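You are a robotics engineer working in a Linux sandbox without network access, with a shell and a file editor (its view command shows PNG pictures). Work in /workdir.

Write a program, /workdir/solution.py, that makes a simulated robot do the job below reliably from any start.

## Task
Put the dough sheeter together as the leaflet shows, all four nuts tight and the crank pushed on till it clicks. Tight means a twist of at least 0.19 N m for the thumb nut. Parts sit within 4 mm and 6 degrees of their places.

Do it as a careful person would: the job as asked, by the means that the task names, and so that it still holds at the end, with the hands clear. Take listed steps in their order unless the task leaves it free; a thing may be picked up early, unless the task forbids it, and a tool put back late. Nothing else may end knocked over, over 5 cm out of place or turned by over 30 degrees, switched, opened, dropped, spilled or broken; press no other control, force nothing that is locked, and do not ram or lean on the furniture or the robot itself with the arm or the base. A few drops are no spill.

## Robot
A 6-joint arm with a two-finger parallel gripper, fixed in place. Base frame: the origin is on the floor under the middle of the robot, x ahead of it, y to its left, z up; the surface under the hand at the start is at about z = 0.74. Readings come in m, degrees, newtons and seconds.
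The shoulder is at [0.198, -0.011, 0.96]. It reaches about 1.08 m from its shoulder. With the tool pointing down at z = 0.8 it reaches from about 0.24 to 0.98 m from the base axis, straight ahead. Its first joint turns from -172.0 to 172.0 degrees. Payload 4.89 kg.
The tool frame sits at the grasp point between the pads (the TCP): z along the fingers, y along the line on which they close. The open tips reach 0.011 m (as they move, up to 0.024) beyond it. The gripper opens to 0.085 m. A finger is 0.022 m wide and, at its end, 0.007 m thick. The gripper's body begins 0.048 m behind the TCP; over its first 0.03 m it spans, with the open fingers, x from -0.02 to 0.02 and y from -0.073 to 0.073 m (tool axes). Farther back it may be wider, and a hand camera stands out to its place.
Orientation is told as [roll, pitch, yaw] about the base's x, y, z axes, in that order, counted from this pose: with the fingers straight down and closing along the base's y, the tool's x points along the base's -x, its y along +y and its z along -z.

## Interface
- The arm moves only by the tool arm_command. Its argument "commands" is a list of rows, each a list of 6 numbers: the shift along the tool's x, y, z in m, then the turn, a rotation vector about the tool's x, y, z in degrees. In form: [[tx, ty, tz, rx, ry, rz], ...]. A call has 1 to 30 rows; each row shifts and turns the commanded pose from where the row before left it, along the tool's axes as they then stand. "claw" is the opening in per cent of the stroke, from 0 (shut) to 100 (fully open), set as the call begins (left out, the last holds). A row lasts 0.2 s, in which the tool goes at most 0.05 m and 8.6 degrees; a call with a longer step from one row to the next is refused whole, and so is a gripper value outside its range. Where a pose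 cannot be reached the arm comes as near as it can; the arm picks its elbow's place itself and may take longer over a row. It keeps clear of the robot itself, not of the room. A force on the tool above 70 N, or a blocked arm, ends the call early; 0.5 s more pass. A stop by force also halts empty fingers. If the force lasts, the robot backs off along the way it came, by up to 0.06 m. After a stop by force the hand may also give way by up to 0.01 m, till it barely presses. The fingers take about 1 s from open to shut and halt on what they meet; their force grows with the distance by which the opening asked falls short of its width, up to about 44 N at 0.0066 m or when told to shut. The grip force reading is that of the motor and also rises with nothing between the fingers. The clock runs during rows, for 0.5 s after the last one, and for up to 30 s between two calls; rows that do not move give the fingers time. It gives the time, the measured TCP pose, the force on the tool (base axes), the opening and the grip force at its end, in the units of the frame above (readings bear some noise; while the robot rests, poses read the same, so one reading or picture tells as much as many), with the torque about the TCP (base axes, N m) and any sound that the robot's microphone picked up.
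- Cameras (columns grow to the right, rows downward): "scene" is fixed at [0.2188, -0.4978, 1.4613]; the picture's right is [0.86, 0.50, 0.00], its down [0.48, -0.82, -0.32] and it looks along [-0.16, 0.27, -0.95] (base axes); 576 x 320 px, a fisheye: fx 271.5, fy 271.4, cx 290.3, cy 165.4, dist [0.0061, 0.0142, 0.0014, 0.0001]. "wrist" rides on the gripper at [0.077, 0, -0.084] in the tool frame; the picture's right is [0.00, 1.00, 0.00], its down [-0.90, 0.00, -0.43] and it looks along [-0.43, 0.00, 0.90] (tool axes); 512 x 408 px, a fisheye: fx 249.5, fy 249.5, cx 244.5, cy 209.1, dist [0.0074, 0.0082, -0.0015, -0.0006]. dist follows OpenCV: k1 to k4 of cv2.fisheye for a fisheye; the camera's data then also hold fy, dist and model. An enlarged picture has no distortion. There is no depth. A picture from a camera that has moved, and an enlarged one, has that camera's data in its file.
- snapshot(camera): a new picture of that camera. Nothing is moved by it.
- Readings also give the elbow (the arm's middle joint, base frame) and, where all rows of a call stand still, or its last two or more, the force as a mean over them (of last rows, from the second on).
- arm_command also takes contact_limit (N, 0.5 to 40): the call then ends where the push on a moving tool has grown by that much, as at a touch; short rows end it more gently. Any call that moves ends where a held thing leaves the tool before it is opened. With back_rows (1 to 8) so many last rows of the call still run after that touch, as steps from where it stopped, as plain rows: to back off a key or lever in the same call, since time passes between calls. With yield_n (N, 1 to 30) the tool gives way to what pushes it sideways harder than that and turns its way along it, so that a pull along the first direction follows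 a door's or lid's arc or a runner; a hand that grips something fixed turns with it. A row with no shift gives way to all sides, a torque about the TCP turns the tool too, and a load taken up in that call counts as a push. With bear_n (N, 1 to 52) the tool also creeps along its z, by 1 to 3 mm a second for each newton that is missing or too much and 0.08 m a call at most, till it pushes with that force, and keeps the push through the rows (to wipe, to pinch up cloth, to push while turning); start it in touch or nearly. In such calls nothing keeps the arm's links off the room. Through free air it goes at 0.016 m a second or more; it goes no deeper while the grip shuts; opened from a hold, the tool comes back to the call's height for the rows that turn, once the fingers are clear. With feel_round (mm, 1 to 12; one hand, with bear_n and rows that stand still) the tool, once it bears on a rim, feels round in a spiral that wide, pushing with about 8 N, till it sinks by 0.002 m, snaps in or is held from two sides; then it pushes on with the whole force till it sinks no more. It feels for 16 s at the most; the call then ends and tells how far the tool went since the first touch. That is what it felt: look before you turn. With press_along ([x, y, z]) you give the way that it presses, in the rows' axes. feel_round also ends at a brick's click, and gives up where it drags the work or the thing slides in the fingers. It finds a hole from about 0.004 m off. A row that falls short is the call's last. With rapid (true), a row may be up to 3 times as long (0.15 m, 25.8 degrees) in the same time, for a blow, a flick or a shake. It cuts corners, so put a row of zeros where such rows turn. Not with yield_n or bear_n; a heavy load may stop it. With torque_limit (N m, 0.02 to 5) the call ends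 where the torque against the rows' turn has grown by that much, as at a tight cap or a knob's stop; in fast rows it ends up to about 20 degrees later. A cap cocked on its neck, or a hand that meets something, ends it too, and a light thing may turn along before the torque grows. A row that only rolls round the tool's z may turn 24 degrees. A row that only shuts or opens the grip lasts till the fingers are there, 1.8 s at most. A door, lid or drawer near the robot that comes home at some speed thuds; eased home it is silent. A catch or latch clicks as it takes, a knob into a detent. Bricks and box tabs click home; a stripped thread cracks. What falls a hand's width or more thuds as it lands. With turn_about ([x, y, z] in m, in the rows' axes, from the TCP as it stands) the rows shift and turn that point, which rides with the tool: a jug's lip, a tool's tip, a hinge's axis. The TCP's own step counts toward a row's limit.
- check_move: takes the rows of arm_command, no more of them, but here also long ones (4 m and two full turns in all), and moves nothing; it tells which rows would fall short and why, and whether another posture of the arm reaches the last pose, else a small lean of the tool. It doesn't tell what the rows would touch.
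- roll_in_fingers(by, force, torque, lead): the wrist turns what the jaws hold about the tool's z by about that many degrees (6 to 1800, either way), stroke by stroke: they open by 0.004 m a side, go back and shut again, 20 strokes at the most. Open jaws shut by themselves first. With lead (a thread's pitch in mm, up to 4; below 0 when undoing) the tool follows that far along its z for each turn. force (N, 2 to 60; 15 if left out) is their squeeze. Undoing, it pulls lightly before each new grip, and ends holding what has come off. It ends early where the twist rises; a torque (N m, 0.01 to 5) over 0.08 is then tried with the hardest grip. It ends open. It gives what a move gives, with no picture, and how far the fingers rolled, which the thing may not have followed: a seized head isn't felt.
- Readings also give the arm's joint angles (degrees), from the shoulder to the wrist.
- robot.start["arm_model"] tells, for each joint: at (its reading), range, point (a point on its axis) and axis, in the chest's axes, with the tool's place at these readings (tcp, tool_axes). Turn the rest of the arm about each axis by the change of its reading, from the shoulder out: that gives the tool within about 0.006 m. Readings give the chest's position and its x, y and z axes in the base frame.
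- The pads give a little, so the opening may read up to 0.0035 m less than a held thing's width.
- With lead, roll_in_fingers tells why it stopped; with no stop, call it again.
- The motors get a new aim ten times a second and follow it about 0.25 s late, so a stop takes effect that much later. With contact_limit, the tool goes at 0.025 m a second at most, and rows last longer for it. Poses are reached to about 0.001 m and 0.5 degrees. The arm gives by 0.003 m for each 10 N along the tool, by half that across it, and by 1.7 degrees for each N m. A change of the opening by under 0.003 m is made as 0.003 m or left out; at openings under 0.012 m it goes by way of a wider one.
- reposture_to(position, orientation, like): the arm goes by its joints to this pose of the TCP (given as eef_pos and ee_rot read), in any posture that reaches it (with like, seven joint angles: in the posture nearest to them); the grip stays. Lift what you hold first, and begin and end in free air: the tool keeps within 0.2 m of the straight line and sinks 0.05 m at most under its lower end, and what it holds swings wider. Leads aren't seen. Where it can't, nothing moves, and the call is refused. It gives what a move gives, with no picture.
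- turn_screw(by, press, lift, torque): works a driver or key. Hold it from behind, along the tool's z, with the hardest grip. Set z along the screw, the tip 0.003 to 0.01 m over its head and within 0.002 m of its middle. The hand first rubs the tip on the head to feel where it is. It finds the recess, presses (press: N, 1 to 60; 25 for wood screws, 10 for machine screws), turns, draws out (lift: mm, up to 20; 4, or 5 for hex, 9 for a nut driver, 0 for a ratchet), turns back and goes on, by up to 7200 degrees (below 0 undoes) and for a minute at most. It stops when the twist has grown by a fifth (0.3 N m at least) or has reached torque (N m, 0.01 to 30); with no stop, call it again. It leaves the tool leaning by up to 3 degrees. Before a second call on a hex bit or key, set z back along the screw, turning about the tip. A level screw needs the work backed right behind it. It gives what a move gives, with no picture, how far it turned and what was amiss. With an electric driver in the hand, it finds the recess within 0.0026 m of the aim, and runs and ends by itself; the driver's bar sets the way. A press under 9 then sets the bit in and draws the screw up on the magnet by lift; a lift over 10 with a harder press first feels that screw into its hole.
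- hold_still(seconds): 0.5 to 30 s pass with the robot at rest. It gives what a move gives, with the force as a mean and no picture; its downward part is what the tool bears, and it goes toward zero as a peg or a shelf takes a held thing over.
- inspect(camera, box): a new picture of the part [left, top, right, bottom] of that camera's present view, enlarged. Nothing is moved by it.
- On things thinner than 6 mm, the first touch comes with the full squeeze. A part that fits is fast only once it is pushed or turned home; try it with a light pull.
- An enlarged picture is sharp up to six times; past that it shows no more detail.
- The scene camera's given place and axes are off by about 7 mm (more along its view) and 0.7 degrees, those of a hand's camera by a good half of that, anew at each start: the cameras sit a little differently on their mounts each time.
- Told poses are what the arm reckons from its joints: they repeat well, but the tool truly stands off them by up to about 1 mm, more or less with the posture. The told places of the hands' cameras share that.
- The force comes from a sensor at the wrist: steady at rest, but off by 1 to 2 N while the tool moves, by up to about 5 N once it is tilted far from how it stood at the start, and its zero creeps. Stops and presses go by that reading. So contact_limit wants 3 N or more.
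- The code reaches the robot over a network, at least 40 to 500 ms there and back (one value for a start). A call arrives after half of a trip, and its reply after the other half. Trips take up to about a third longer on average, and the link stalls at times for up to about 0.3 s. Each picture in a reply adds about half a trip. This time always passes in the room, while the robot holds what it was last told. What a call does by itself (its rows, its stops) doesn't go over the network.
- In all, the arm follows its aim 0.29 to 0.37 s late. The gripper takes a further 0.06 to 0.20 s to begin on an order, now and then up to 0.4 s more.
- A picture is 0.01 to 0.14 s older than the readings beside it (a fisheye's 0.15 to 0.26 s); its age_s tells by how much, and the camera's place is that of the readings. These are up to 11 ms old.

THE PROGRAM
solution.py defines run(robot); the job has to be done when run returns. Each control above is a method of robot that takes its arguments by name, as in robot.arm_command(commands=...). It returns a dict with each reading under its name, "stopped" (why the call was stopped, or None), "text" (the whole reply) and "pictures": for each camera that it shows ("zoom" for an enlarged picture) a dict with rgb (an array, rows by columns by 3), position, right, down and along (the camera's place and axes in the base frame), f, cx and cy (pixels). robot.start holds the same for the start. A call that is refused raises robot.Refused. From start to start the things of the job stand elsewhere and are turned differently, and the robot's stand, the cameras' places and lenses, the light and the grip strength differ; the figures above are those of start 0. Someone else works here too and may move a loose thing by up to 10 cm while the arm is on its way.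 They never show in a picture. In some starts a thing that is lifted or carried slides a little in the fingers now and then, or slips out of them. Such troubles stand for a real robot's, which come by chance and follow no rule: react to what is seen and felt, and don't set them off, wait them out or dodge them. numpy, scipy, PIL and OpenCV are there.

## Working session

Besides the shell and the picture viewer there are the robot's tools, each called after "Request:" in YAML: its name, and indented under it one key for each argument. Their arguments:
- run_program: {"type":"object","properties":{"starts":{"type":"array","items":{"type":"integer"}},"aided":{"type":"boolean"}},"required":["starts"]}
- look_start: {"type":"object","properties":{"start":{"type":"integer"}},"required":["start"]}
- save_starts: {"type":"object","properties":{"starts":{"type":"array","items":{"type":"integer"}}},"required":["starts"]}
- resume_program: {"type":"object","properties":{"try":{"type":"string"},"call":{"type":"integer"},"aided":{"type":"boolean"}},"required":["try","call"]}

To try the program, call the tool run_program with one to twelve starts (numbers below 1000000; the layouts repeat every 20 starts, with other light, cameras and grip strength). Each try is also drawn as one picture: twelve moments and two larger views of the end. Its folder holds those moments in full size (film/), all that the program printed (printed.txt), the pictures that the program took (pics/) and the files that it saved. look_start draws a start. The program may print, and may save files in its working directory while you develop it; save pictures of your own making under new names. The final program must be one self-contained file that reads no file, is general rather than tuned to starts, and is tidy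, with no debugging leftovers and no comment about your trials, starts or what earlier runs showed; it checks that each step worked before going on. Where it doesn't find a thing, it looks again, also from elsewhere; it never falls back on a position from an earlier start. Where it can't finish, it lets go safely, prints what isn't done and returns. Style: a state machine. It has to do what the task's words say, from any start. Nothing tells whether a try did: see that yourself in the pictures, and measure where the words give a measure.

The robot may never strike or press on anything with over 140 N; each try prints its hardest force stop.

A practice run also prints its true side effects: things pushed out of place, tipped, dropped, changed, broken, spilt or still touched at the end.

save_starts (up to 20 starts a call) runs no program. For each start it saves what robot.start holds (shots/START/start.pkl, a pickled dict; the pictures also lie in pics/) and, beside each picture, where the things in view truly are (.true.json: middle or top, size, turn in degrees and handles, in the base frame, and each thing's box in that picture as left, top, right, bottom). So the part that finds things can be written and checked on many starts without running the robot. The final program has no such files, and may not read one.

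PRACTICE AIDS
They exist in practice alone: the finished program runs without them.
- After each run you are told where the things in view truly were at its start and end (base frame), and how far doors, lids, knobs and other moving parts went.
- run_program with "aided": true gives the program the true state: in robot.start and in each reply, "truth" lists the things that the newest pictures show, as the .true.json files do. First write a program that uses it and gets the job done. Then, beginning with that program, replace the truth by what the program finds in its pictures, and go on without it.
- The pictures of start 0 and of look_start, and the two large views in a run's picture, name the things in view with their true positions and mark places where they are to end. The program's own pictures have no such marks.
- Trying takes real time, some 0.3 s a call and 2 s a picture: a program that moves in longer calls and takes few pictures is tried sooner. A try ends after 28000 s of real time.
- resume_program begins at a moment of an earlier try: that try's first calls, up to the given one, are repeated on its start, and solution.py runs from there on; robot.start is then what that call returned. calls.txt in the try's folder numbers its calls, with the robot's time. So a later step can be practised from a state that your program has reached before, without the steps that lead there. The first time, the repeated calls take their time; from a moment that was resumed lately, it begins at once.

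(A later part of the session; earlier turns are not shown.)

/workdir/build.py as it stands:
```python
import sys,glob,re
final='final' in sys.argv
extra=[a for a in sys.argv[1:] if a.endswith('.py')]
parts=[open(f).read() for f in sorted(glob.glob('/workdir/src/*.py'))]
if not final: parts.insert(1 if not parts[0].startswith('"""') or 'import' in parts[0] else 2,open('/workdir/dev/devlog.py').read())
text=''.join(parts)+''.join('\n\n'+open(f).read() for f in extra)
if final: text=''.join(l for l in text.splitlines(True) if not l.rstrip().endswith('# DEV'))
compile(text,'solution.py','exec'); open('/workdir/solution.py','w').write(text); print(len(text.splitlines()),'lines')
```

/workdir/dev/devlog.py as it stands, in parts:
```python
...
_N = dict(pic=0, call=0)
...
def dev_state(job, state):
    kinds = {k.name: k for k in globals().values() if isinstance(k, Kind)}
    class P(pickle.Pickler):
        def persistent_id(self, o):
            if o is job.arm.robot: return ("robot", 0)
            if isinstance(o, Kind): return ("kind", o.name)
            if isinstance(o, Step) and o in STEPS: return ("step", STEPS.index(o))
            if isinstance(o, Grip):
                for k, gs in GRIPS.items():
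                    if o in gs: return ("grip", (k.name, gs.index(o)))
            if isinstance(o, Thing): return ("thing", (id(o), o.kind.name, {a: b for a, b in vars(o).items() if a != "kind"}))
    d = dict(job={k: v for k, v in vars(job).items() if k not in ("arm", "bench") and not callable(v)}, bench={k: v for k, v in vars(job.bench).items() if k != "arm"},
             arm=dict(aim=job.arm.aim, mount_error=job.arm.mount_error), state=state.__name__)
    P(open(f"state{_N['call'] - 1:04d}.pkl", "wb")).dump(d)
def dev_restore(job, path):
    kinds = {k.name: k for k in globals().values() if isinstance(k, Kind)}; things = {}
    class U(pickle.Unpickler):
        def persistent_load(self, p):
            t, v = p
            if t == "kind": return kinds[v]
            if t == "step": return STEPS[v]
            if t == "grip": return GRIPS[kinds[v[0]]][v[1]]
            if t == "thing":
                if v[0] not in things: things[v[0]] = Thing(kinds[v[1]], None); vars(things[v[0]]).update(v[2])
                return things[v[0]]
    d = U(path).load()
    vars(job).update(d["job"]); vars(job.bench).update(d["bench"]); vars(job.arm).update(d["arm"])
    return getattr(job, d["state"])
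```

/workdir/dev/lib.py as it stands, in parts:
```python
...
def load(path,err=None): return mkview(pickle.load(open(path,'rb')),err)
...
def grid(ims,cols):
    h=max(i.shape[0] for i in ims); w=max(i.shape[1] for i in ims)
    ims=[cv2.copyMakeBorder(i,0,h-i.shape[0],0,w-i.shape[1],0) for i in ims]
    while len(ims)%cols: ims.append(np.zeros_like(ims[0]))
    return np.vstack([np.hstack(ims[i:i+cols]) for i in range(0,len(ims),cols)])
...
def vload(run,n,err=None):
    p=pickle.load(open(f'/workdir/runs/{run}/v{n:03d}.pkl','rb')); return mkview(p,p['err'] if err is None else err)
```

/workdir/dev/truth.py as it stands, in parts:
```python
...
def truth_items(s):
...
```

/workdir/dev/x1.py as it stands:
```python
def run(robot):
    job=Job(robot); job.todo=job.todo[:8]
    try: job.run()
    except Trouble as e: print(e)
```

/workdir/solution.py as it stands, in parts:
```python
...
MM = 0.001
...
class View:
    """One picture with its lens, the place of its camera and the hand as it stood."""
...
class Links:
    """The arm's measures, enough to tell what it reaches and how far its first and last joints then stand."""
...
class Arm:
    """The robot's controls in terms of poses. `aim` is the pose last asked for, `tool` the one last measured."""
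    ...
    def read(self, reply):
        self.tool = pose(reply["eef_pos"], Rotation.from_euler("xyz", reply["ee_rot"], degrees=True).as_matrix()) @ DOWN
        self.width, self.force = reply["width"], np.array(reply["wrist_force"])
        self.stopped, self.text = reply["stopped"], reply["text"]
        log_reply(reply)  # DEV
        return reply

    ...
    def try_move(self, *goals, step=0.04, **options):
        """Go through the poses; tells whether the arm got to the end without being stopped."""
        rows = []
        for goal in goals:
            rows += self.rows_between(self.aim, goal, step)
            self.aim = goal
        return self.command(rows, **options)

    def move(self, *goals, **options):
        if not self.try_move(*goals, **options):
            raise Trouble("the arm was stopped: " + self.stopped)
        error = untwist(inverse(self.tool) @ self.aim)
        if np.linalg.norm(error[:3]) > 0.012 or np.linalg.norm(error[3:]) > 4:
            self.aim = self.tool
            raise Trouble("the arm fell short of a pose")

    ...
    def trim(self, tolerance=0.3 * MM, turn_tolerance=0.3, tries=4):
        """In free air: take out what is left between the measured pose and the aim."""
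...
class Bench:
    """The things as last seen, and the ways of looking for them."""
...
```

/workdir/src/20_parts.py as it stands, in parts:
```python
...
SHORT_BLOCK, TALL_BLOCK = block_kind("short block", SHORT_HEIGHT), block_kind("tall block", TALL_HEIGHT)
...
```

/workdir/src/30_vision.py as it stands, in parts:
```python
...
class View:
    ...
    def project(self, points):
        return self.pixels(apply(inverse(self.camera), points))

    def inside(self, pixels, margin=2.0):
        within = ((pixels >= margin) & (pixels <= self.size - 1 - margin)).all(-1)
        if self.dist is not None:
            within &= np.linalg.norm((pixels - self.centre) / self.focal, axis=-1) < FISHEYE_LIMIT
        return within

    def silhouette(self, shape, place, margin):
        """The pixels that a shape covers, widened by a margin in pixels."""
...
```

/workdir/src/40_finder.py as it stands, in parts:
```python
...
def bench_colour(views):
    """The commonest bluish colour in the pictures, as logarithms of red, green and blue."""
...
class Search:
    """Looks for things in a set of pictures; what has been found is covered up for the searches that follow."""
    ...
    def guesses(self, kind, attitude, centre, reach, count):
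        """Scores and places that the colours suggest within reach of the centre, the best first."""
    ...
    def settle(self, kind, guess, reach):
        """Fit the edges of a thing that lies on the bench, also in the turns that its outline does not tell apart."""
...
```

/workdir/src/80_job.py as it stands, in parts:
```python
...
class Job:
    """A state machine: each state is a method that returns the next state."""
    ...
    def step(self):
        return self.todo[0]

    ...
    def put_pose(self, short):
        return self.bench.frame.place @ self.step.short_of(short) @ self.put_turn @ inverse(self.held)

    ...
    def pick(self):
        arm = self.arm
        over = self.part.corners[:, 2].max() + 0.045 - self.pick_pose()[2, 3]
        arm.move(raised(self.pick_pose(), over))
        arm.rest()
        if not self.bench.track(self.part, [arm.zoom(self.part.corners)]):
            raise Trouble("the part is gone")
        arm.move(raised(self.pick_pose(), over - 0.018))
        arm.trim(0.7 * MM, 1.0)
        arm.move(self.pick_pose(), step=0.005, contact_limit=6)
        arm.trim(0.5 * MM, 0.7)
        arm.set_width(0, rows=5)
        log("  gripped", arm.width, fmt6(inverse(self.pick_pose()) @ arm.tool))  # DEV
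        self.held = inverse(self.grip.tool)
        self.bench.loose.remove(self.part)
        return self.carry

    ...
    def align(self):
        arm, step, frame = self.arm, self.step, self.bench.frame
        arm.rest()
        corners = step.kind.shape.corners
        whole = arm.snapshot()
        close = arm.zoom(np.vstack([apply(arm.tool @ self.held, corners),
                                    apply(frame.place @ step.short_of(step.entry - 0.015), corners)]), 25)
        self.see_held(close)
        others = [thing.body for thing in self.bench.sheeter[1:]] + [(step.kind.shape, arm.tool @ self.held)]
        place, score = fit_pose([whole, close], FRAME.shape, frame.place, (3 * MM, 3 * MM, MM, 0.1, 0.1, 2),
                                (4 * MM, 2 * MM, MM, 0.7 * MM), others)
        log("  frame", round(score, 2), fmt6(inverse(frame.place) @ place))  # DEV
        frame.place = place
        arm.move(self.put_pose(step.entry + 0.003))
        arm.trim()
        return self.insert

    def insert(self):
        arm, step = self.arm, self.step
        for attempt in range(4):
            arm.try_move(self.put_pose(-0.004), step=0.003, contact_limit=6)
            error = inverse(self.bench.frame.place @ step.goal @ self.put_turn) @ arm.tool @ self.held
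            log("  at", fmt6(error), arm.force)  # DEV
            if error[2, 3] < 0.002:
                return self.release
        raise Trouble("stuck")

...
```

```bash
cd /workdir; cat src/30_vision.py src/40_finder.py; cat dev/lib.py; grep -n "stopped in row" runs/011_start19/log.txt | head -1; ls runs/011_start19; tail -12 runs/011_start19/calls.txt | cut -c1-200
```

```text
# ---------------------------------------------------------------- pictures

FISHEYE_LIMIT = 1.03


def camera_pose(picture):
    axes = np.c_[picture["right"], picture["down"], picture["along"]]
    return pose(picture["position"], Rotation.from_matrix(axes).as_matrix())


class View:
    """One picture with its lens, the place of its camera and the hand as it stood."""

    def __init__(self, picture, tool, width, mount_error):
        self.told = camera_pose(picture)
        self.camera = self.told @ mount_error
        self.tool = tool
        self.focal = np.array([picture["f"], picture.get("fy", picture["f"])], float)
        self.centre = np.array([picture["cx"], picture["cy"]], float)
        self.dist = np.array(picture["dist"], float) if "dist" in picture else None
        self.rgb = np.ascontiguousarray(picture["rgb"])
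        self.size = np.array(self.rgb.shape[1::-1])
        self.occluders = [(hand_shape(width, False), tool)]
        self.tone = np.log(cv2.GaussianBlur(self.rgb.astype(np.float32), (0, 0), 0.8) + 25)

    def _bend(self, theta):
        return theta * np.polyval(np.r_[self.dist[::-1], 1], theta ** 2)

    def pixels(self, in_camera):
        xy, z = in_camera[..., :2], in_camera[..., 2:]
        if self.dist is None:
            return self.centre + self.focal * xy / np.maximum(z, 1e-3)
        r = np.maximum(np.linalg.norm(xy, axis=-1, keepdims=True), 1e-9)
        return self.centre + self.focal * xy / r * self._bend(np.arctan2(r, z))

    def project(self, points):
        return self.pixels(apply(inverse(self.camera), points))

    def inside(self, pixels, margin=2.0):
        within = ((pixels >= margin) & (pixels <= self.size - 1 - margin)).all(-1)
        if self.dist is not None:
            within &= np.linalg.norm((pixels - self.centre) / self.focal, axis=-1) < FISHEYE_LIMIT
        return within

    def silhouette(self, shape, place, margin):
        """The pixels that a shape covers, widened by a margin in pixels."""
        mask = np.zeros(self.rgb.shape[:2], np.uint8)
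        for solid in shape.solids:
            points = apply(inverse(self.camera) @ place, np.vstack([solid, (solid + np.roll(solid, 1, 0)) / 2]))
            if points[:, 2].max() > 0.01:
                pixels = np.clip(self.pixels(points), -3000, 3000)
                cv2.fillConvexPoly(mask, cv2.convexHull(pixels.round().astype(np.int32)), 1)
        return cv2.dilate(mask, np.ones((2 * margin + 1,) * 2, np.uint8)) > 0

    @staticmethod
    def sample(image, pixels):
        pixels = np.ascontiguousarray(pixels, np.float32)
        return cv2.remap(image, pixels, None, cv2.INTER_LINEAR, borderMode=cv2.BORDER_REPLICATE)


def edges_in_view(view, shape, in_camera, others=()):
    """The shape's visible edge points: their indices, pixels and normals in the picture."""
    index, _ = shape.edges_seen_from(inverse(in_camera)[:3, 3])
    points = apply(in_camera, shape.points[index])
    keep = view.inside(view.pixels(points), 4) & (points[:, 2] > 0.02)
    for other, place in list(view.occluders) + list(others):
        back = inverse(place) @ view.camera
        keep[keep] = ~other.hides(apply(back, points[keep]), back[:3, 3])
    index, points = index[keep], points[keep]
    pixels = view.pixels(points)
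    along = view.pixels(points + 0.2 * MM * shape.tangents[index] @ in_camera[:3, :3].T) - pixels
    length = np.maximum(np.linalg.norm(along, axis=1), 1e-9)
    keep = length > 0.25 * 0.2 * MM * view.focal[0] / np.linalg.norm(points, axis=1)
    return index[keep], pixels[keep], (along[:, ::-1] * (1, -1) / length[:, None])[keep]


def edge_steps(view, pixels, normals, reach):
    """Offsets along the normals, and strengths, of the colour steps within reach (pixels)."""
    offsets = np.arange(-math.ceil(reach) - 2, math.ceil(reach) + 3)
    line = pixels[:, None] + normals[:, None] * offsets[:, None]
    across = (normals[:, ::-1] * (1, -1))[:, None]
    profile = sum(view.sample(view.tone, line + across * k) for k in (-1.5, 0, 1.5)) / 3
    change = (profile[:, 2:] - profile[:, :-2]) / 2
    grey = change.mean(-1)
    slope = np.sqrt(grey ** 2 + 3 * ((change - grey[..., None]) ** 2).sum(-1))
    left, middle, right = slope[:, :-2], slope[:, 1:-1], slope[:, 2:]
    peak = (middle > left) & (middle >= right)
    fine = 0.5 * (left - right) / np.minimum(left - 2 * middle + right, -1e-9)
    return offsets[2:-2] + np.where(peak, fine, 0), np.where(peak, middle, 0)


def trust(strength):
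    return np.clip((strength - 0.008) / 0.04, 0, 1) * (0.7 + 0.3 * np.minimum(strength / 0.15, 1))


def fit_edges(views, shape, locate, sigmas, reaches, others=(), start=None):
    """Lay a shape's edges on those in the pictures.

    locate(params, k) gives the shape's pose in the camera of view k, sigmas the spread that each parameter
    may have, and reaches (m) how far the edges are looked for in each round. Returns the parameters and
    the share of the edges that were then found in their places.
    """
    sigmas = np.asarray(sigmas, float)
    free = np.flatnonzero(sigmas)
    params = np.zeros(len(sigmas)) if start is None else np.array(start, float)
    found = 0.0
    for reach in reaches:
        tracks = []
        for k, view in enumerate(views):
            in_camera = locate(params, k)
            index, pixels, normals = edges_in_view(view, shape, in_camera, others)
            if len(index) < 8:
                continue
            points = shape.points[index]
            scale = view.focal[0] / np.linalg.norm(apply(in_camera, points), axis=1).mean()
            span = max(reach * scale, 2.5)
            offsets, strengths = edge_steps(view, pixels, normals, span)
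            slopes = np.empty((len(index), len(free)))
            for column, i in enumerate(free):
                nudged = params.copy()
                nudged[i] += 0.01 * sigmas[i]
                slopes[:, column] = 100 * ((view.pixels(apply(locate(nudged, k), points)) - pixels) * normals).sum(1)
            noise = math.hypot(0.2 * MM, 0.3 / scale)
            tracks.append((offsets / scale, trust(strengths), slopes / scale, shape.weights[index], span / scale, noise))
        if not tracks:
            return params, 0.0
        step = np.zeros(len(free))
        for narrowing in (0.6, 0.45, 0.35, 0.3):
            normal, right = np.eye(len(free)), -params[free] / sigmas[free]
            hits = total = 0.0
            for offsets, trusts, slopes, weights, span, noise in tracks:
                likely = trusts * np.exp(-0.5 * ((offsets - (slopes @ step)[:, None]) / (span * narrowing)) ** 2)
                rows, best = np.arange(len(likely)), likely.argmax(1)
                worth = min(0.3, 40 / weights.sum()) / noise ** 2
                weighted = slopes * (worth * weights * likely[rows, best])[:, None]
                normal += weighted.T @ slopes
                right += weighted.T @ offsets[rows, best]
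                hits += weights @ np.minimum(likely[rows, best] / 0.7, 1)
                total += weights.sum()
            step = np.linalg.solve(normal, right)
            found = hits / total
        params[free] += step * sigmas[free]
    return params, found


def fit_pose(views, shape, guess, sigmas, reaches=(3 * MM, 1.5 * MM, MM), others=()):
    """Refine a pose; sigmas are for shifts (m) and turns (degrees) along the shape's own axes."""
    starts = [inverse(view.camera) @ guess for view in views]
    params, found = fit_edges(views, shape, lambda p, k: starts[k] @ twist(p), sigmas, reaches, others)
    return guess @ twist(params), found


# ---------------------------------------------------------------- finding things by their colours

HUES = {"red": (-15, 22, 0.25), "brass": (-61, 13, 0.25), "yellow": (-74, 8, 0.55), "green": (-128, 20, 0.18),
        "blue": (123, 25, 0.15)}
LIKE_TURNS = {SHORT_BLOCK: range(0, 180, 30), TALL_BLOCK: range(0, 180, 30), WHITE_TABLE: (0, 180),
              GREEN_TABLE: (0, 180)}


class Thing:
    """A thing of some kind and where it was last seen."""

    def __init__(self, kind, place, score=1.0):
        self.kind, self.place, self.score = kind, place, score

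    @property
    def middle(self):
        return apply(self.place, self.kind.middle)

    @property
    def corners(self):
        return apply(self.place, self.kind.shape.corners)

    @property
    def body(self):
        return self.kind.shape, self.place


def ramp(x, low, high):
    return np.clip((x - low) / (high - low), 0, 1)


def log_colours(view):
    return np.log(cv2.GaussianBlur(view.rgb.astype(np.float32), (0, 0), 0.8) + 10)


def bench_colour(views):
    """The commonest bluish colour in the pictures, as logarithms of red, green and blue."""
    pixels = np.vstack([log_colours(view)[::3, ::3].reshape(-1, 3) for view in views])
    pixels = pixels[pixels.min(1) > np.log(60)]
    blueness = pixels[:, 2] - pixels[:, 0]
    chosen = pixels[(blueness > np.percentile(blueness, 80)) & (blueness < np.percentile(blueness, 95))]
    for width in (0.1, 0.07, 0.05):
        difference = pixels - np.median(chosen, axis=0)
        chosen = pixels[np.abs(difference - difference[:, 1:2]).max(1) < width]
    return np.median(chosen, axis=0)


class ColourMap:
    """For one picture: how much each pixel looks like each colour, and which pixels are still unexplained."""

    def __init__(self, view, bench):
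        self.view = view
        logs = log_colours(view) - bench.astype(np.float32)
        a, b, light = logs[..., 0] - logs[..., 1], logs[..., 2] - logs[..., 1], logs.mean(-1)
        chroma, hue = np.hypot(a, b), np.degrees(np.arctan2(b, a))
        self.like = {name: ramp(chroma, least, least + 0.2) * ramp(np.abs(wrap(hue - middle)), 1.6 * spread, spread)
                     for name, (middle, spread, least) in HUES.items()}
        neutral = ramp(a - b, 0.06, 0.15) * ramp(np.hypot(a - 0.12, b + 0.09), 0.2, 0.1)
        self.like["white"] = neutral * ramp(light, -0.8, -0.3)
        self.like["steel"] = neutral * ramp(light, -1.2, -0.8)
        self.like["black"] = ramp(chroma, 0.4, 0.25) * ramp(light - 1.5 * (a - b), -0.45, -0.8)
        self.like["bench"] = ramp(a - b, 0.15, 0.06) * ramp(chroma, 0.2, 0.1) * ramp(light, -1.0, -0.7)
        rows, columns = np.indices(view.rgb.shape[:2])
        self.open = view.inside(np.dstack([columns, rows]), 1).astype(np.float32)
        for shape, place in view.occluders:
            self.cover(shape, place, round(0.04 * view.focal[0]))

    def cover(self, shape, place, margin=2):
        self.open[self.view.silhouette(shape, place, margin)] = 0

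    def layer(self, colour):
        return np.dstack([self.like[colour] * self.open, self.open]).astype(np.float32)


class TopView:
    """A kind in one attitude as seen from above: points of each colour on it, and a ring of points around it."""

    def __init__(self, kind, attitude):
        corners = apply(attitude, kind.shape.corners)
        step, gap = max(kind.radius / 25, 1.5 * MM), max(kind.radius / 12, 4 * MM)
        low, high = corners.min(0) - 2 * gap, corners.max(0) + 2 * gap
        grid = np.stack(np.meshgrid(*(np.arange(low[i], high[i], step) for i in (0, 1)), indexing="ij"), -1)
        top, owner = np.full(grid.shape[:2], -np.inf), np.full(grid.shape[:2], -1)
        for i, planes in enumerate(kind.shape.planes):
            planes = planes @ inverse(attitude)
            rise = np.where(np.abs(planes[:, 2]) < 1e-6, 1e-6, planes[:, 2])
            z = -(grid @ planes[:, :2].T + planes[:, 3]) / rise
            upper, lower = z[..., rise > 0].min(-1), z[..., rise < 0].max(-1)
            higher = (upper > lower) & (upper > top)
            top[higher], owner[higher] = upper[higher], i
        self.patches = {}
        for colour in dict.fromkeys(filter(None, kind.colours)):
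            cells = np.isin(owner, [i for i, c in enumerate(kind.colours) if c == colour])
            if cells.sum() > 3:
                self.patches[colour] = self._some(np.c_[grid[cells], top[cells]], 90)
        self.main = max(self.patches, key=lambda c: np.isin(owner, np.flatnonzero(np.array(kind.colours) == c)).sum())
        away, nearest = ndimage.distance_transform_edt(owner < 0, return_indices=True)
        cells = np.abs(away * step - gap) < step
        self.ring = self._some(np.c_[grid[cells], top[tuple(nearest)][cells]], 60)
        self.centre = self.patches[self.main].mean(0)

    @staticmethod
    def _some(points, count):
        return points[np.random.default_rng(0).permutation(len(points))[:count]]


class Search:
    """Looks for things in a set of pictures; what has been found is covered up for the searches that follow."""

    def __init__(self, views, bench, bench_z, outline=None, known=()):
        self.views, self.bench_z, self.outline, self.known = views, bench_z, outline, []
        self.maps = [ColourMap(view, bench) for view in views]
        for thing in known:
            self.accept(thing)

    def _amount(self, colour, centre, reach, step, height):
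        """A grid of points at a height over the bench, and how much of the colour shows at each."""
        axis = np.arange(-reach, reach, step)
        grid = np.stack(np.meshgrid(axis + centre[0], axis + centre[1], [self.bench_z + height]), -1)[:, :, 0]
        total = sum(c.view.sample(c.layer(colour), c.view.project(grid)) for c in self.maps)
        return grid, total[..., 0] / (total[..., 1] + 0.2)

    def outline_of(self, colour):
        """The corners of the largest patch of a colour in the plane of the bench."""
        grid, amount = self._amount(colour, (0, 0), 1.3, 0.008, 0)
        patch = amount > 0.5
        if self.outline is not None:
            patch[patch] = [self.on_bench(spot) for spot in grid[patch]]
        labels, count = ndimage.label(ndimage.binary_opening(patch))
        if not count:
            return None
        largest = labels == 1 + np.bincount(labels.ravel())[1:].argmax()
        return cv2.convexHull(grid[largest][:, :2].astype(np.float32))

    def find_leaflet(self):
        """The leaflet is the largest white patch; its foot is that patch's long side toward the robot."""
        outline = self.outline_of("white")
        if outline is None:
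            return []
        corners = cv2.approxPolyDP(outline, 0.012, True)[:, 0].astype(float)
        a, b = max(zip(corners, np.roll(corners, -1, 0)),
                   key=lambda side: (side[1][0] * side[0][1] - side[0][0] * side[1][1]) / np.linalg.norm(sum(side)))
        guess = flat_pose(*(a + b) / 2, self.bench_z, bearing(b - a))
        fits = [self.settle(LEAFLET, guess @ shift(x), 0.02) for x in (-0.06, -0.03, 0, 0.03, 0.06)]
        leaflet = self.settle(LEAFLET, max(fits, key=lambda fit: fit.score).place, 5 * MM)
        if leaflet.score < 0.3:
            return []
        self.accept(leaflet)
        return [leaflet]

    def accept(self, thing):
        self.known.append(thing)
        for colours in self.maps:
            colours.cover(*thing.body)

    def _shares(self, colour, points, shifts, unseen):
        """How much of the colour lies at the points (yaw, point) when moved by the shifts."""
        total = 0.0
        for colours in self.maps:
            view = colours.view
            base = view.project(points).reshape(-1, 1, 2).astype(np.float32)
            pixels = base
            for axis in (0, 1):
                slope = (view.project(points + np.eye(3)[axis] * 5 * MM).reshape(-1, 1, 2) - base) / (5 * MM)
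                pixels = pixels + slope.astype(np.float32) * shifts[None, :, axis, None].astype(np.float32)
            total = total + view.sample(colours.layer(colour), pixels)
        return ((total[..., 0] + 0.2 * unseen) / (total[..., 1] + 0.2)).reshape(*points.shape[:2], len(shifts))

    def _scores(self, top, centre, yaws, shifts):
        places = np.array([flat_pose(*centre, self.bench_z, yaw) @ shift(*-top.centre[:2]) for yaw in yaws])

        def share(colour, points, unseen):
            return self._shares(colour, points @ places[:, :3, :3].transpose(0, 2, 1) + places[:, None, :3, 3],
                                shifts, unseen)

        weights = {colour: 2.0 if colour == top.main else 1.0 for colour in top.patches}
        inner = sum(w * share(c, top.patches[c], 0.3).mean(1) for c, w in weights.items()) / sum(weights.values())
        rings = (top.ring, top.ring * (1, 1, 0))
        bare = np.maximum(*(share("bench", ring, 0.5) for ring in rings)).mean(1)
        alike = np.minimum(*(share(top.main, ring, 0.3) for ring in rings)).mean(1)
        return inner * (0.3 + 0.35 * bare + 0.35 * (1 - alike)), places

    def _peaks(self, kind, top, centre, reach, count):
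        step = max(kind.radius / 8, 3 * MM)
        grid, amount = self._amount(top.main, centre, reach, step, top.centre[2])
        size = top.patches[top.main][:, :2].std(0).mean() / step
        blob = ndimage.gaussian_filter(amount, size) - 0.7 * ndimage.gaussian_filter(amount, 2 * size)
        peaks = np.argwhere((blob == ndimage.maximum_filter(blob, 5)) & (blob > 0.04))
        spots = [grid[tuple(peak)][:2] for peak in sorted(peaks, key=lambda peak: -blob[tuple(peak)])]
        return [spot for spot in spots if self.on_bench(spot)][:count]

    def on_bench(self, spot):
        return self.outline is None or cv2.pointPolygonTest(self.outline, tuple(map(float, spot[:2])), True) > 0.012

    def guesses(self, kind, attitude, centre, reach, count):
        """Scores and places that the colours suggest within reach of the centre, the best first."""
        top = TopView(kind, attitude)
        square = np.stack(np.meshgrid(*[np.linspace(-1, 1, 9)] * 2), -1).reshape(-1, 2)
        upright = attitude[2, 2] > 0.99
        yaws = np.arange(0, (kind.period or 1) if upright else 360, 10.0)
        found = []
        for peak in self._peaks(kind, top, centre, reach, count):
            spot, tried, span = peak, yaws, 0.3 * kind.radius
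            for _ in range(2):
                scores, places = self._scores(top, spot, tried, square * span)
                i, j = np.unravel_index(scores.argmax(), scores.shape)
                place = shift(*square[j] * span) @ places[i] @ attitude
                spot, span = spot + square[j] * span, span / 3
                tried = tried[i] + (np.arange(-7.5, 8, 2.5) if len(yaws) > 1 else np.zeros(1))
            found.append((float(scores.max()), place))
        return sorted(found, key=lambda guess: -guess[0])

    def settle(self, kind, guess, reach):
        """Fit the edges of a thing that lies on the bench, also in the turns that its outline does not tell apart."""
        middle = apply(guess, kind.middle)
        near = [t.body for t in self.known if np.linalg.norm(t.middle - middle) < t.kind.radius + kind.radius + 0.1]
        fits = []
        for yaw in LIKE_TURNS.get(kind, (0,)):
            origin = flat_pose(middle[0], middle[1], self.bench_z, yaw)
            lying = shift(-middle[0], -middle[1], -self.bench_z) @ guess
            starts = [inverse(view.camera) @ origin for view in self.views]
            sigmas = (reach, reach, 0, 0, 0, 10 if kind.period or guess[2, 2] < 0.99 else 0)
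            params, score = fit_edges(self.views, kind.shape, lambda p, k: starts[k] @ twist(p) @ lying, sigmas,
                                      (reach, 0.6 * reach, 0.3 * reach), near)
            fits.append(Thing(kind, origin @ twist(params) @ lying, score))
        return max(fits, key=lambda thing: thing.score)

    def find(self, kinds, count, centre=(0, 0), reach=1.15, least=0.2):
        """Up to so many things of these like-coloured kinds that rest on the bench, the surest first."""
        fits = []
        guesses = self.guesses(kinds[0], shift(z=kinds[0].rest), centre, reach, count + 4)
        for colour_score, guess in guesses:
            if colour_score > max(0.3, 0.6 * guesses[0][0]):
                thing = max((self.settle(kind, guess, max(4 * MM, kind.radius / 18)) for kind in kinds),
                            key=lambda fit: fit.score)
                log("  guess", thing.kind.name, round(colour_score, 2), round(thing.score, 2), fmt(thing.place))  # DEV
                fits.append((colour_score * thing.score, thing))
        found = []
        for score, thing in sorted(fits, key=lambda fit: -fit[0]):
            if score > least and len(found) < count and not any(overlap(thing, other) for other in self.known):
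                found.append(thing)
                self.accept(thing)
        return found


def gap_between(shape_a, place_a, shape_b, place_b):
    """About how far two shapes are apart; below zero where they overlap."""
    relative = inverse(place_b) @ place_a
    return min(shape_b.distance(apply(relative, shape_a.points)).min(),
               shape_a.distance(apply(inverse(relative), shape_b.points)).min())


def overlap(a, b):
    apart = np.linalg.norm(a.middle - b.middle)
    return apart < a.kind.radius + b.kind.radius and (apart < 8 * MM or gap_between(*a.body, *b.body) < -3.5 * MM)
import glob,pickle,sys,os,json,time
for f in sorted(glob.glob('/workdir/src/[0-8]*.py')):
    exec(compile(open(f).read(),f,'exec'),globals())
MOUNT0 = pose((0.0768, 0, -0.0845), Rotation.from_matrix(np.array([[0, -0.9028, -0.43], [1, 0, 0], [0, -0.43, 0.9028]])).as_matrix())
def mkview(p,err=None,width=0.085):
    v=View(p,np.eye(4),p.get('width',width),np.eye(4) if err is None else err); v.tool=p['tool'] if 'tool' in p else v.told@inverse(MOUNT0); v.occluders=[(v.occluders[0][0],v.tool)]; return v
def load(path,err=None): return mkview(pickle.load(open(path,'rb')),err)
def overlay(view,items,scale=1,col=(0,255,0)):
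    im=cv2.resize(view.rgb[...,::-1],None,fx=scale,fy=scale,interpolation=cv2.INTER_CUBIC).copy()
    for shape,P in items:
        idx,px,n=edges_in_view(view,shape,inverse(view.camera)@P)
        for p in (px+0.5)*scale-0.5: cv2.circle(im,(int(round(p[0]*16)),int(round(p[1]*16))),10,col,-1,cv2.LINE_AA,4)
    return im
def grid(ims,cols):
    h=max(i.shape[0] for i in ims); w=max(i.shape[1] for i in ims)
    ims=[cv2.copyMakeBorder(i,0,h-i.shape[0],0,w-i.shape[1],0) for i in ims]
    while len(ims)%cols: ims.append(np.zeros_like(ims[0]))
    return np.vstack([np.hstack(ims[i:i+cols]) for i in range(0,len(ims),cols)])
def verts(build,d):
    s,r=build(**d); return np.vstack(list(s)+list(r))*MM
def fit_dims(views,build,dims,P,sig,reaches,free=None,spacing=2.0,viewsig=0.4*MM,camsig=None,err=None):
    """joint fit of pose, dims, per view offsets and (optionally) the mount"""
    dims=dict(dims); keys=[k for k in dims if free is None or k in free]
    err=np.zeros(6) if err is None else err.copy(); off=np.zeros((len(views),3)); d0=dict(dims); pp=np.zeros(6)
    for reach in reaches:
        sh=Shape(*build(**dims),spacing=spacing); V0=verts(build,dims); dV=[(verts(build,{**dims,k:dims[k]+0.05})-V0)/0.05 for k in keys]
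        nk=len(keys); N=12+nk+3*len(views); tr=[]
        def loc(pp,err,off,k): return inverse(shift(*off[k])@views[k].told@twist(err))@P@twist(pp)
        for k,v in enumerate(views):
            M=loc(pp,err,off,k); v.camera=shift(*off[k])@v.told@twist(err)
            idx,px,n=edges_in_view(v,sh,M); pts=sh.points[idx]; sc=v.focal[0]/np.linalg.norm(apply(M,pts),axis=1).mean()
            span=max(reach*sc,2.5); o,s=edge_steps(v,px,n,span); J=np.zeros((len(idx),N))
            f=lambda M_,p_: ((v.pixels(apply(M_,p_))-px)*n).sum(1)/sc
            for i in range(6):
                e=np.zeros(6); e[i]=1e-5 if i<3 else 1e-3
                J[:,i]=f(loc(pp+e,err,off,k),pts)/e[i]; J[:,6+i]=f(loc(pp,err+e,off,k),pts)/e[i]
            a,b,t=sh.ends[idx].T; a=a.astype(int); b=b.astype(int)
            for i in range(nk): J[:,12+i]=f(M,pts+0.01*(dV[i][a]*(1-t[:,None])+dV[i][b]*t[:,None]))/0.01
            for i in range(3):
                o2=off.copy(); o2[k,i]+=1e-5; J[:,12+nk+3*k+i]=f(loc(pp,err,o2,k),pts)/1e-5
            tr.append((o/sc,trust(s),J,sh.weights[idx],span/sc))
        S=np.r_[np.maximum(sig,1e-9),camsig if camsig is not None else [1e-9]*6,[3.0]*nk,[viewsig]*3*len(views)]
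        cur=np.r_[pp,err if camsig is not None else np.zeros(6),[dims[k]-d0[k] for k in keys],off.ravel()]
        st=np.zeros(N)
        for nar in (0.6,0.45,0.35,0.3):
            H=np.eye(N); g=-cur/S; h=t_=0
            for o,t,J,w,span in tr:
                J=J*S; L=t*np.exp(-0.5*((o-(J@st)[:,None])/(span*nar))**2); r=np.arange(len(L)); b=L.argmax(1)
                W=J*(w*L[r,b]/(0.4*MM)**2)[:,None]; H+=W.T@J; g+=W.T@o[r,b]; h+=w@np.minimum(L[r,b]/0.7,1); t_+=w.sum()
            st=np.linalg.solve(H,g)
        st*=S; pp+=st[:6]; err+=st[6:12]; off+=st[12+nk:].reshape(-1,3)
        for i,k in enumerate(keys): dims[k]+=st[12+i]
    for k,v in enumerate(views): v.camera=shift(*off[k])@v.told@twist(err)
    return P@twist(pp),dims,err,off,h/t_
np.set_printoptions(precision=4,suppress=True,linewidth=160)
def log(*a): pass
def fmt(m): return f"({m[0,3]*1e3:.1f} {m[1,3]*1e3:.1f} {m[2,3]*1e3:.1f} | {heading(m):.1f} tilt {angle_between(m[:3,2],(0,0,1)):.1f})"
def fmt6(m): return str((untwist(m) * (1e3, 1e3, 1e3, 1, 1, 1)).round(2))
def vload(run,n,err=None):
    p=pickle.load(open(f'/workdir/runs/{run}/v{n:03d}.pkl','rb')); return mkview(p,p['err'] if err is None else err)
158:   #61 t=89.5 [0.4868, -0.3713, 0.8415] [0.0, 0.2, -43.0] F [3.3, -1.5, -2.2] M [-0.05, -0.12, 0.02] w 0.028 38.9 q6 -11.8 stopped in row 22: the force on the tool changed by as much as was asked; the commanded pose now lies on the row's line, as far along as the tool got
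calls.txt
film
film.png
log.txt
pics
printed.txt
solution.py
state0000.pkl
state0039.pkl
state0042.pkl
state0048.pkl
state0052.pkl
state0060.pkl
v000.pkl
v001.pkl
v002.pkl
v003.pkl
v004.pkl
v005.pkl
v006.pkl
v007.pkl
v008.pkl
v009.pkl
v010.pkl
v011.pkl
v012.pkl
v013.pkl
v014.pkl
v015.pkl
v016.pkl
v017.pkl
v018.pkl
v019.pkl
v020.pkl
53 78.0 s hold_still
54 78.0 s snapshot
55 78.1 s inspect
56 79.1 s arm_command
57 80.4 s arm_command
58 81.8 s arm_command
59 83.1 s arm_command
60 84.4 s arm_command
61 89.5 s arm_command
62 91.0 s arm_command
63 92.7 s arm_command
64 94.1 s arm_command
```

```bash
cd /workdir; python3 - <<'E'
import re
s=open('dev/devlog.py').read()
s=s.replace('''arm=dict(aim=job.arm.aim, mount_error=job.arm.mount_error), state=state.__name__)''','''arm={k: v for k, v in vars(job.arm).items() if k not in ("robot", "lens", "links")}, links=vars(job.arm.links),
             lens={k: v for k, v in vars(job.arm.lens).items() if k in ("focal", "centre", "dist", "size")}, state=state.__name__, N=dict(_N))''')
s=s.replace('''def dev_restore(job, path):
''','''def dev_restore(robot, data):
    import base64, io, zlib
    path = io.BytesIO(zlib.decompress(base64.b64decode(data)))
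    job = Job.__new__(Job); job.arm = Arm.__new__(Arm); job.arm.robot = robot; job.bench = Bench(job.arm)
    job.arm.links = Links.__new__(Links); job.arm.lens = View.__new__(View)
''')
s=s.replace('''    return getattr(job, d["state"])''','''    vars(job.arm.links).update(d["links"]); vars(job.arm.lens).update(d["lens"]); _N.update(d["N"])
    return job, getattr(job, d["state"])''')
open('dev/devlog.py','w').write(s)
E
cat > res.py <<'E'
"""python3 res.py RUN CALL runfile : builds solution.py with the state of that moment embedded as STATE"""
import sys,base64,zlib,subprocess
run,call,f=sys.argv[1],int(sys.argv[2]),sys.argv[3]
d=base64.b64encode(zlib.compress(open(f'/workdir/runs/{run}/state{call:04d}.pkl','rb').read())).decode()
open('/workdir/dev/_r.py','w').write(f'STATE="{d}"\n'+open(f).read())
subprocess.run(['python3','/workdir/build.py','/workdir/dev/_r.py'])
E
cat > dev/r0.py <<'E'
def run(robot):
    job,state=dev_restore(robot,STATE)
    try: job.run(state)
    except Trouble as e: print(e)
E
python3 - <<'E'
s=open('/workdir/src/80_job.py').read()
s=s.replace('''            arm.try_move(self.put_pose(-0.004), step=0.003, contact_limit=6)''','''            arm.try_move(self.put_pose(-0.004), step=0.004, contact_limit=12, yield_n=2)''')
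s=s.replace('''        arm.move(self.put_pose(step.entry + 0.003))
        arm.trim()''','''        arm.move(self.put_pose(step.entry + 0.003))
        arm.trim(0.8 * MM, 0.6, 1)''')
s=s.replace("arm.trim(0.7 * MM, 1.0)","arm.trim(MM, 1.0, 1)").replace("        arm.trim(0.5 * MM, 0.7)\n","")
open('/workdir/src/80_job.py','w').write(s)
E
python3 build.py dev/x1.py
```

```text
1269 lines
```

Request:
run_program:
  starts: [19]

```text
start 19: the program ran to its end; ended at 65 s after 45 calls; force stops 0; side effects: none; picture: runs/012_start19/film.png
truly, at the start (base frame, m): sheeter frame middle [0.434, -0.428, 0.811], turned -133.0 degrees; short bearing block middle [0.449, -0.08, 0.752], turned 29.0 degrees; tall bearing block middle [0.392, -0.191, 0.763], turned -150.0 degrees; clamp bar middle [0.632, -0.248, 0.751], turned -30.0 degrees; short bearing block middle [0.303, -0.554, 0.752], turned 4.0 degrees; tall bearing block middle [0.051, -0.491, 0.763], turned 50.0 degrees; clamp bar middle [0.248, -0.411, 0.751], turned 114.0 degrees; white roller middle [0.601, -0.178, 0.771], turned -50.0 degrees; blue roller middle [0.542, -0.117, 0.771], turned -50.0 degrees; green dough table middle [0.804, -0.242, 0.753], turned -108.0 degrees; white dough table middle [0.171, -0.619, 0.753], turned 57.0 degrees; finger guard middle [0.088, -0.541, 0.756], turned -135.0 degrees; thumb nut middle [0.377, -0.582, 0.749], turned 118.0 degrees; thumb nut middle [0.493, -0.569, 0.749], turned -123.0 degrees; thumb nut middle [0.396, -0.638, 0.749], turned -161.0 degrees; thumb nut middle [0.145, -0.399, 0.749], turned -121.0 degrees
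truly, at the end (base frame, m): sheeter frame middle [0.434, -0.428, 0.811], turned -133.0 degrees; short bearing block middle [0.449, -0.08, 0.752], turned 29.0 degrees; tall bearing block middle [0.392, -0.191, 0.763], turned -150.0 degrees; clamp bar middle [0.632, -0.248, 0.751], turned -30.0 degrees; short bearing block middle [0.275, -0.606, 0.752], turned 7.0 degrees; tall bearing block middle [0.051, -0.491, 0.763], turned 50.0 degrees; clamp bar middle [0.248, -0.411, 0.751], turned 114.0 degrees; white roller middle [0.601, -0.178, 0.771], turned -50.0 degrees; blue roller middle [0.542, -0.117, 0.771], turned -50.0 degrees; green dough table middle [0.804, -0.242, 0.753], turned -108.0 degrees; white dough table middle [0.171, -0.619, 0.753], turned 57.0 degrees; finger guard middle [0.088, -0.541, 0.756], turned -135.0 degrees; thumb nut middle [0.377, -0.582, 0.749], turned 118.0 degrees; thumb nut middle [0.493, -0.569, 0.749], turned -123.0 degrees; thumb nut middle [0.396, -0.638, 0.749], turned -161.0 degrees; thumb nut middle [0.145, -0.399, 0.749], turned -121.0 degrees
the part is gone
```

```bash
cd /workdir; grep -n "block" runs/012_start19/log.txt | head -30; tail -14 runs/012_start19/log.txt | cut -c1-200; cat runs/012_start19/printed.txt | head
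```

```text
2:== get_bearings short block call 0
78:  guess short block 0.62 0.61 (448.8 -79.4 739.5 | 30.5 tilt 0.0)
79:  guess short block 0.6 0.59 (302.8 -554.3 739.5 | 3.8 tilt 0.0)
80:  guess tall block 0.59 0.66 (391.5 -191.4 739.5 | 31.2 tilt 0.0)
81:  guess short block 0.58 0.58 (47.1 -489.7 739.5 | 51.4 tilt 0.0)
97:  tall block 0.66 (391.5 -191.4 739.5 | 31.2 tilt 0.0) 
98:  short block 0.61 (448.8 -79.4 739.5 | 30.5 tilt 0.0) 
99:  short block 0.59 (302.8 -554.3 739.5 | 3.8 tilt 0.0) 
100:  short block 0.58 (47.1 -489.7 739.5 | 51.4 tilt 0.0) 
105:== choose_part short block call 39
107:== approach short block call 39
112:  track short block 0.7 [ 0.21  1.25  0.02  0.    0.   -0.21]
113:== pick short block call 42
118:  track short block 0.0 [ 0.    0.27 -0.    0.    0.    0.02]
== choose_part short block call 39
  grip 7.9 0.046 2.8
== approach short block call 39
  cmd 21 [  86.13 -104.28   -8.52    0.      0.    151.79] {'claw': 54.11764705882352}
   #40 t=60.7 [0.3024, -0.5547, 0.948] [-0.1, 0.2, -86.0] F [0.4, 0.3, 0.0] M [-0.03, 0.07, 0.0] w 0.0465 0.2 q6 6.8
   #41 t=61.7 [0.3025, -0.5547, 0.9481] [-0.1, 0.1, -85.9] F [0.7, 0.4, 0.2] M [-0.05, 0.1, 0.0] w 0.0465 0.1 q6 6.8 mean force: [0.48, 0.46, 0.11]
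  #42 picture 16
  track short block 0.7 [ 0.21  1.25  0.02  0.    0.   -0.21]
== pick short block call 42
  cmd 6 [  1.25   0.21 139.98   0.     0.     0.21] {}
   #43 t=63.8 [0.3025, -0.5533, 0.8081] [0.1, -0.1, -86.4] F [-0.3, -0.1, 0.1] M [0.01, -0.04, 0.01] w 0.0465 0.1 q6 7.2
   #44 t=64.8 [0.3026, -0.5534, 0.8078] [0.0, 0.0, -86.3] F [-0.1, 0.1, 0.5] M [-0.01, -0.01, 0.0] w 0.0465 0.0 q6 7.1 mean force: [-0.06, -0.06, 0.43]
  #45 picture 17
  track short block 0.0 [ 0.    0.27 -0.    0.    0.    0.02]
the part is gone
```

```bash
cd /workdir; cat dev/t2.py; cat dev/truth.py; ls sv/19
```

```text
exec(open('/workdir/dev/lib.py').read()); exec(open('/workdir/dev/truth.py').read())
from multiprocessing import Pool
def one(s):
    t0=time.time(); items=truth_items(s); V=[load(f'/workdir/sv/{s}/f{k}.pkl') for k in range(6)]
    b=Bench(None); b.colour=bench_colour(V); b.frame=b.search(V,()).find((FRAME,),1,least=.25)[0]; g=[Q for k,Q in items if k is FRAME][0]
    p,sc=fit_edges(V,FRAME.shape,lambda p,k: inverse(V[k].told@twist(p[6:]))@g@twist(p[:6]),(0.0003,0.0003,MM/5,0,0,.3)+(0.005,)*3+(0.5,)*3,np.array([10,8,6,4,3,2,1.5,1])*MM)
    b.frame.place=g@twist(p[:6])
    for v in V: v.camera=v.told@twist(p[6:])
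    t1=time.time()
    b.take_stock(V); out=f'{s} n={len(b.loose)} fr {b.frame.score:.2f} '; last=None
    for th in b.fixtures+b.loose:
        kind=th.kind; T=[Q for k,Q in items if k is kind]; e=''
        if T:
            Q=min(T,key=lambda Q:np.linalg.norm(Q[:2,3]-th.place[:2,3])); d=np.linalg.norm(Q[:2,3]-th.place[:2,3])*1000; a=wrap(heading(Q)-heading(th.place),kind.period or 1e-6)
            if d>4 or abs(a)>5: e=f'!!{d:.0f},{a:.0f}'
        if e or kind is LEAFLET or th.score<.5: out+=(f'|{kind.name[:4]} ' if kind is not last else '')+f'{th.score*100:.0f}{e} '; last=kind
    v=min(V,key=lambda v:np.linalg.norm(v.tool[:2,3]-(.51,-.51)))
    return out+f' {t1-t0:.0f}+{time.time()-t1:.0f}s',overlay(v,[t.body for t in b.fixtures+b.loose],1,(255,0,255))
if __name__=='__main__':
    cv2.setNumThreads(1)
    R=Pool(2).map(one,[int(a) for a in sys.argv[1:]] or range(20))
    for o,_ in R: print(o)
    cv2.imwrite('/workdir/pics/m.png',cv2.resize(grid([i for _,i in R],5),None,fx=.75,fy=.75,interpolation=cv2.INTER_AREA))
KINDS={'sheeter frame':FRAME,'short bearing block':SHORT_BLOCK,'tall bearing block':TALL_BLOCK,'clamp bar':BAR,'white roller':WHITE_ROLLER,'blue roller':BLUE_ROLLER,'green dough table':GREEN_TABLE,'white dough table':WHITE_TABLE,'finger guard':GUARD,'thumb nut':NUT,'roller rest':RACK,'sheeter crank':CRANK}
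def truth_items(s):
    out=[]
    for t in json.load(open(f'/workdir/sv/{s}/truth.json')):
        k=KINDS.get(t['name'])
        if k is None: continue
        yaw=t['yaw']-(90 if k in (WHITE_ROLLER,BLUE_ROLLER,CRANK) else 0)
        P=flat_pose(*t['centre'][:2],.74+k.rest,yaw)@shift(-k.middle[0],-k.middle[1],0)
        out.append((k,P))
    return out
def far_views(s,c='f'):
    out=[]
    for k in range(6):
        p=pickle.load(open(f'/workdir/sv/{s}/{c}{k}.pkl','rb'))
        if (p['p'][0]-p['p'][1])*.7071>.7: out.append(p)
    return out
f0.pkl
f0.png
f1.pkl
f1.png
f2.pkl
f2.png
f3.pkl
f3.png
f4.pkl
f4.png
f5.pkl
f5.png
truth.json
z0.pkl
z0.png
z1.pkl
z1.png
z2.pkl
z2.png
z3.pkl
z3.png
z4.pkl
z4.png
z5.pkl
z5.png
```

```bash
cd /workdir; cat > dev/t3.py <<'E'
exec(open('/workdir/dev/lib.py').read()); exec(open('/workdir/dev/truth.py').read())
for run in ('011_start19','012_start19'):
    err=pickle.load(open(f'/workdir/runs/{run}/v016.pkl','rb'))['err']
    V=[vload(run,n,err) for n in range(1,6)]
    col=bench_colour(V); S=Search(V,col,.7396)
    ims=[]
    for k,Q in truth_items(19):
        if k not in (SHORT_BLOCK,TALL_BLOCK): continue
        out=k.name[:5]
        gs=S.guesses(SHORT_BLOCK,np.eye(4),Q[:2,3],0.03,1)
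        for kind in (SHORT_BLOCK,TALL_BLOCK):
            th=S.settle(kind,gs[0][1],4*MM)
            I=U=0
            for c in S.maps:
                m=c.view.silhouette(*th.body,0); wide=c.view.silhouette(*th.body,8)
                like=c.like['brass']*c.open*wide; m=m*c.open
                I+=np.minimum(like,m).sum(); U+=np.maximum(like,m).sum()
            out+=f' | {kind.name[:5]} {th.score:.2f} iou {I/U:.2f} d {np.linalg.norm(th.place[:2,3]-Q[:2,3])*1e3:.1f}'
        print(out)
        for c in S.maps:
            p=c.view.project(Q[:3,3]+(0,0,.02))
            if c.view.inside(p,20):
                x,y=p.astype(int); ims.append(cv2.resize(np.vstack([c.view.rgb[y-20:y+20,x-20:x+20,::-1],np.dstack([c.like['brass'][y-20:y+20,x-20:x+20]*255]*3).astype(np.uint8)]),None,fx=2.5,fy=2.5))
cv2.imwrite('/workdir/pics/m.png',grid(ims,12))
E
python3 dev/t3.py
```

```text
short | short 0.60 iou 0.68 d 0.7 | tall  0.62 iou 0.56 d 3.1
tall  | short 0.49 iou 0.60 d 2.1 | tall  0.62 iou 0.68 d 0.1
short | short 0.50 iou 0.59 d 0.9 | tall  0.40 iou 0.45 d 1.4
tall  | short 0.33 iou 0.23 d 42.2 | tall  0.35 iou 0.24 d 41.4
short | short 0.60 iou 0.68 d 0.6 | tall  0.60 iou 0.57 d 3.1
tall  | short 0.50 iou 0.58 d 2.1 | tall  0.67 iou 0.68 d 0.6
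short | short 0.53 iou 0.58 d 0.4 | tall  0.45 iou 0.44 d 0.6
tall  | short 0.33 iou 0.24 d 43.3 | tall  0.30 iou 0.24 d 42.0
```

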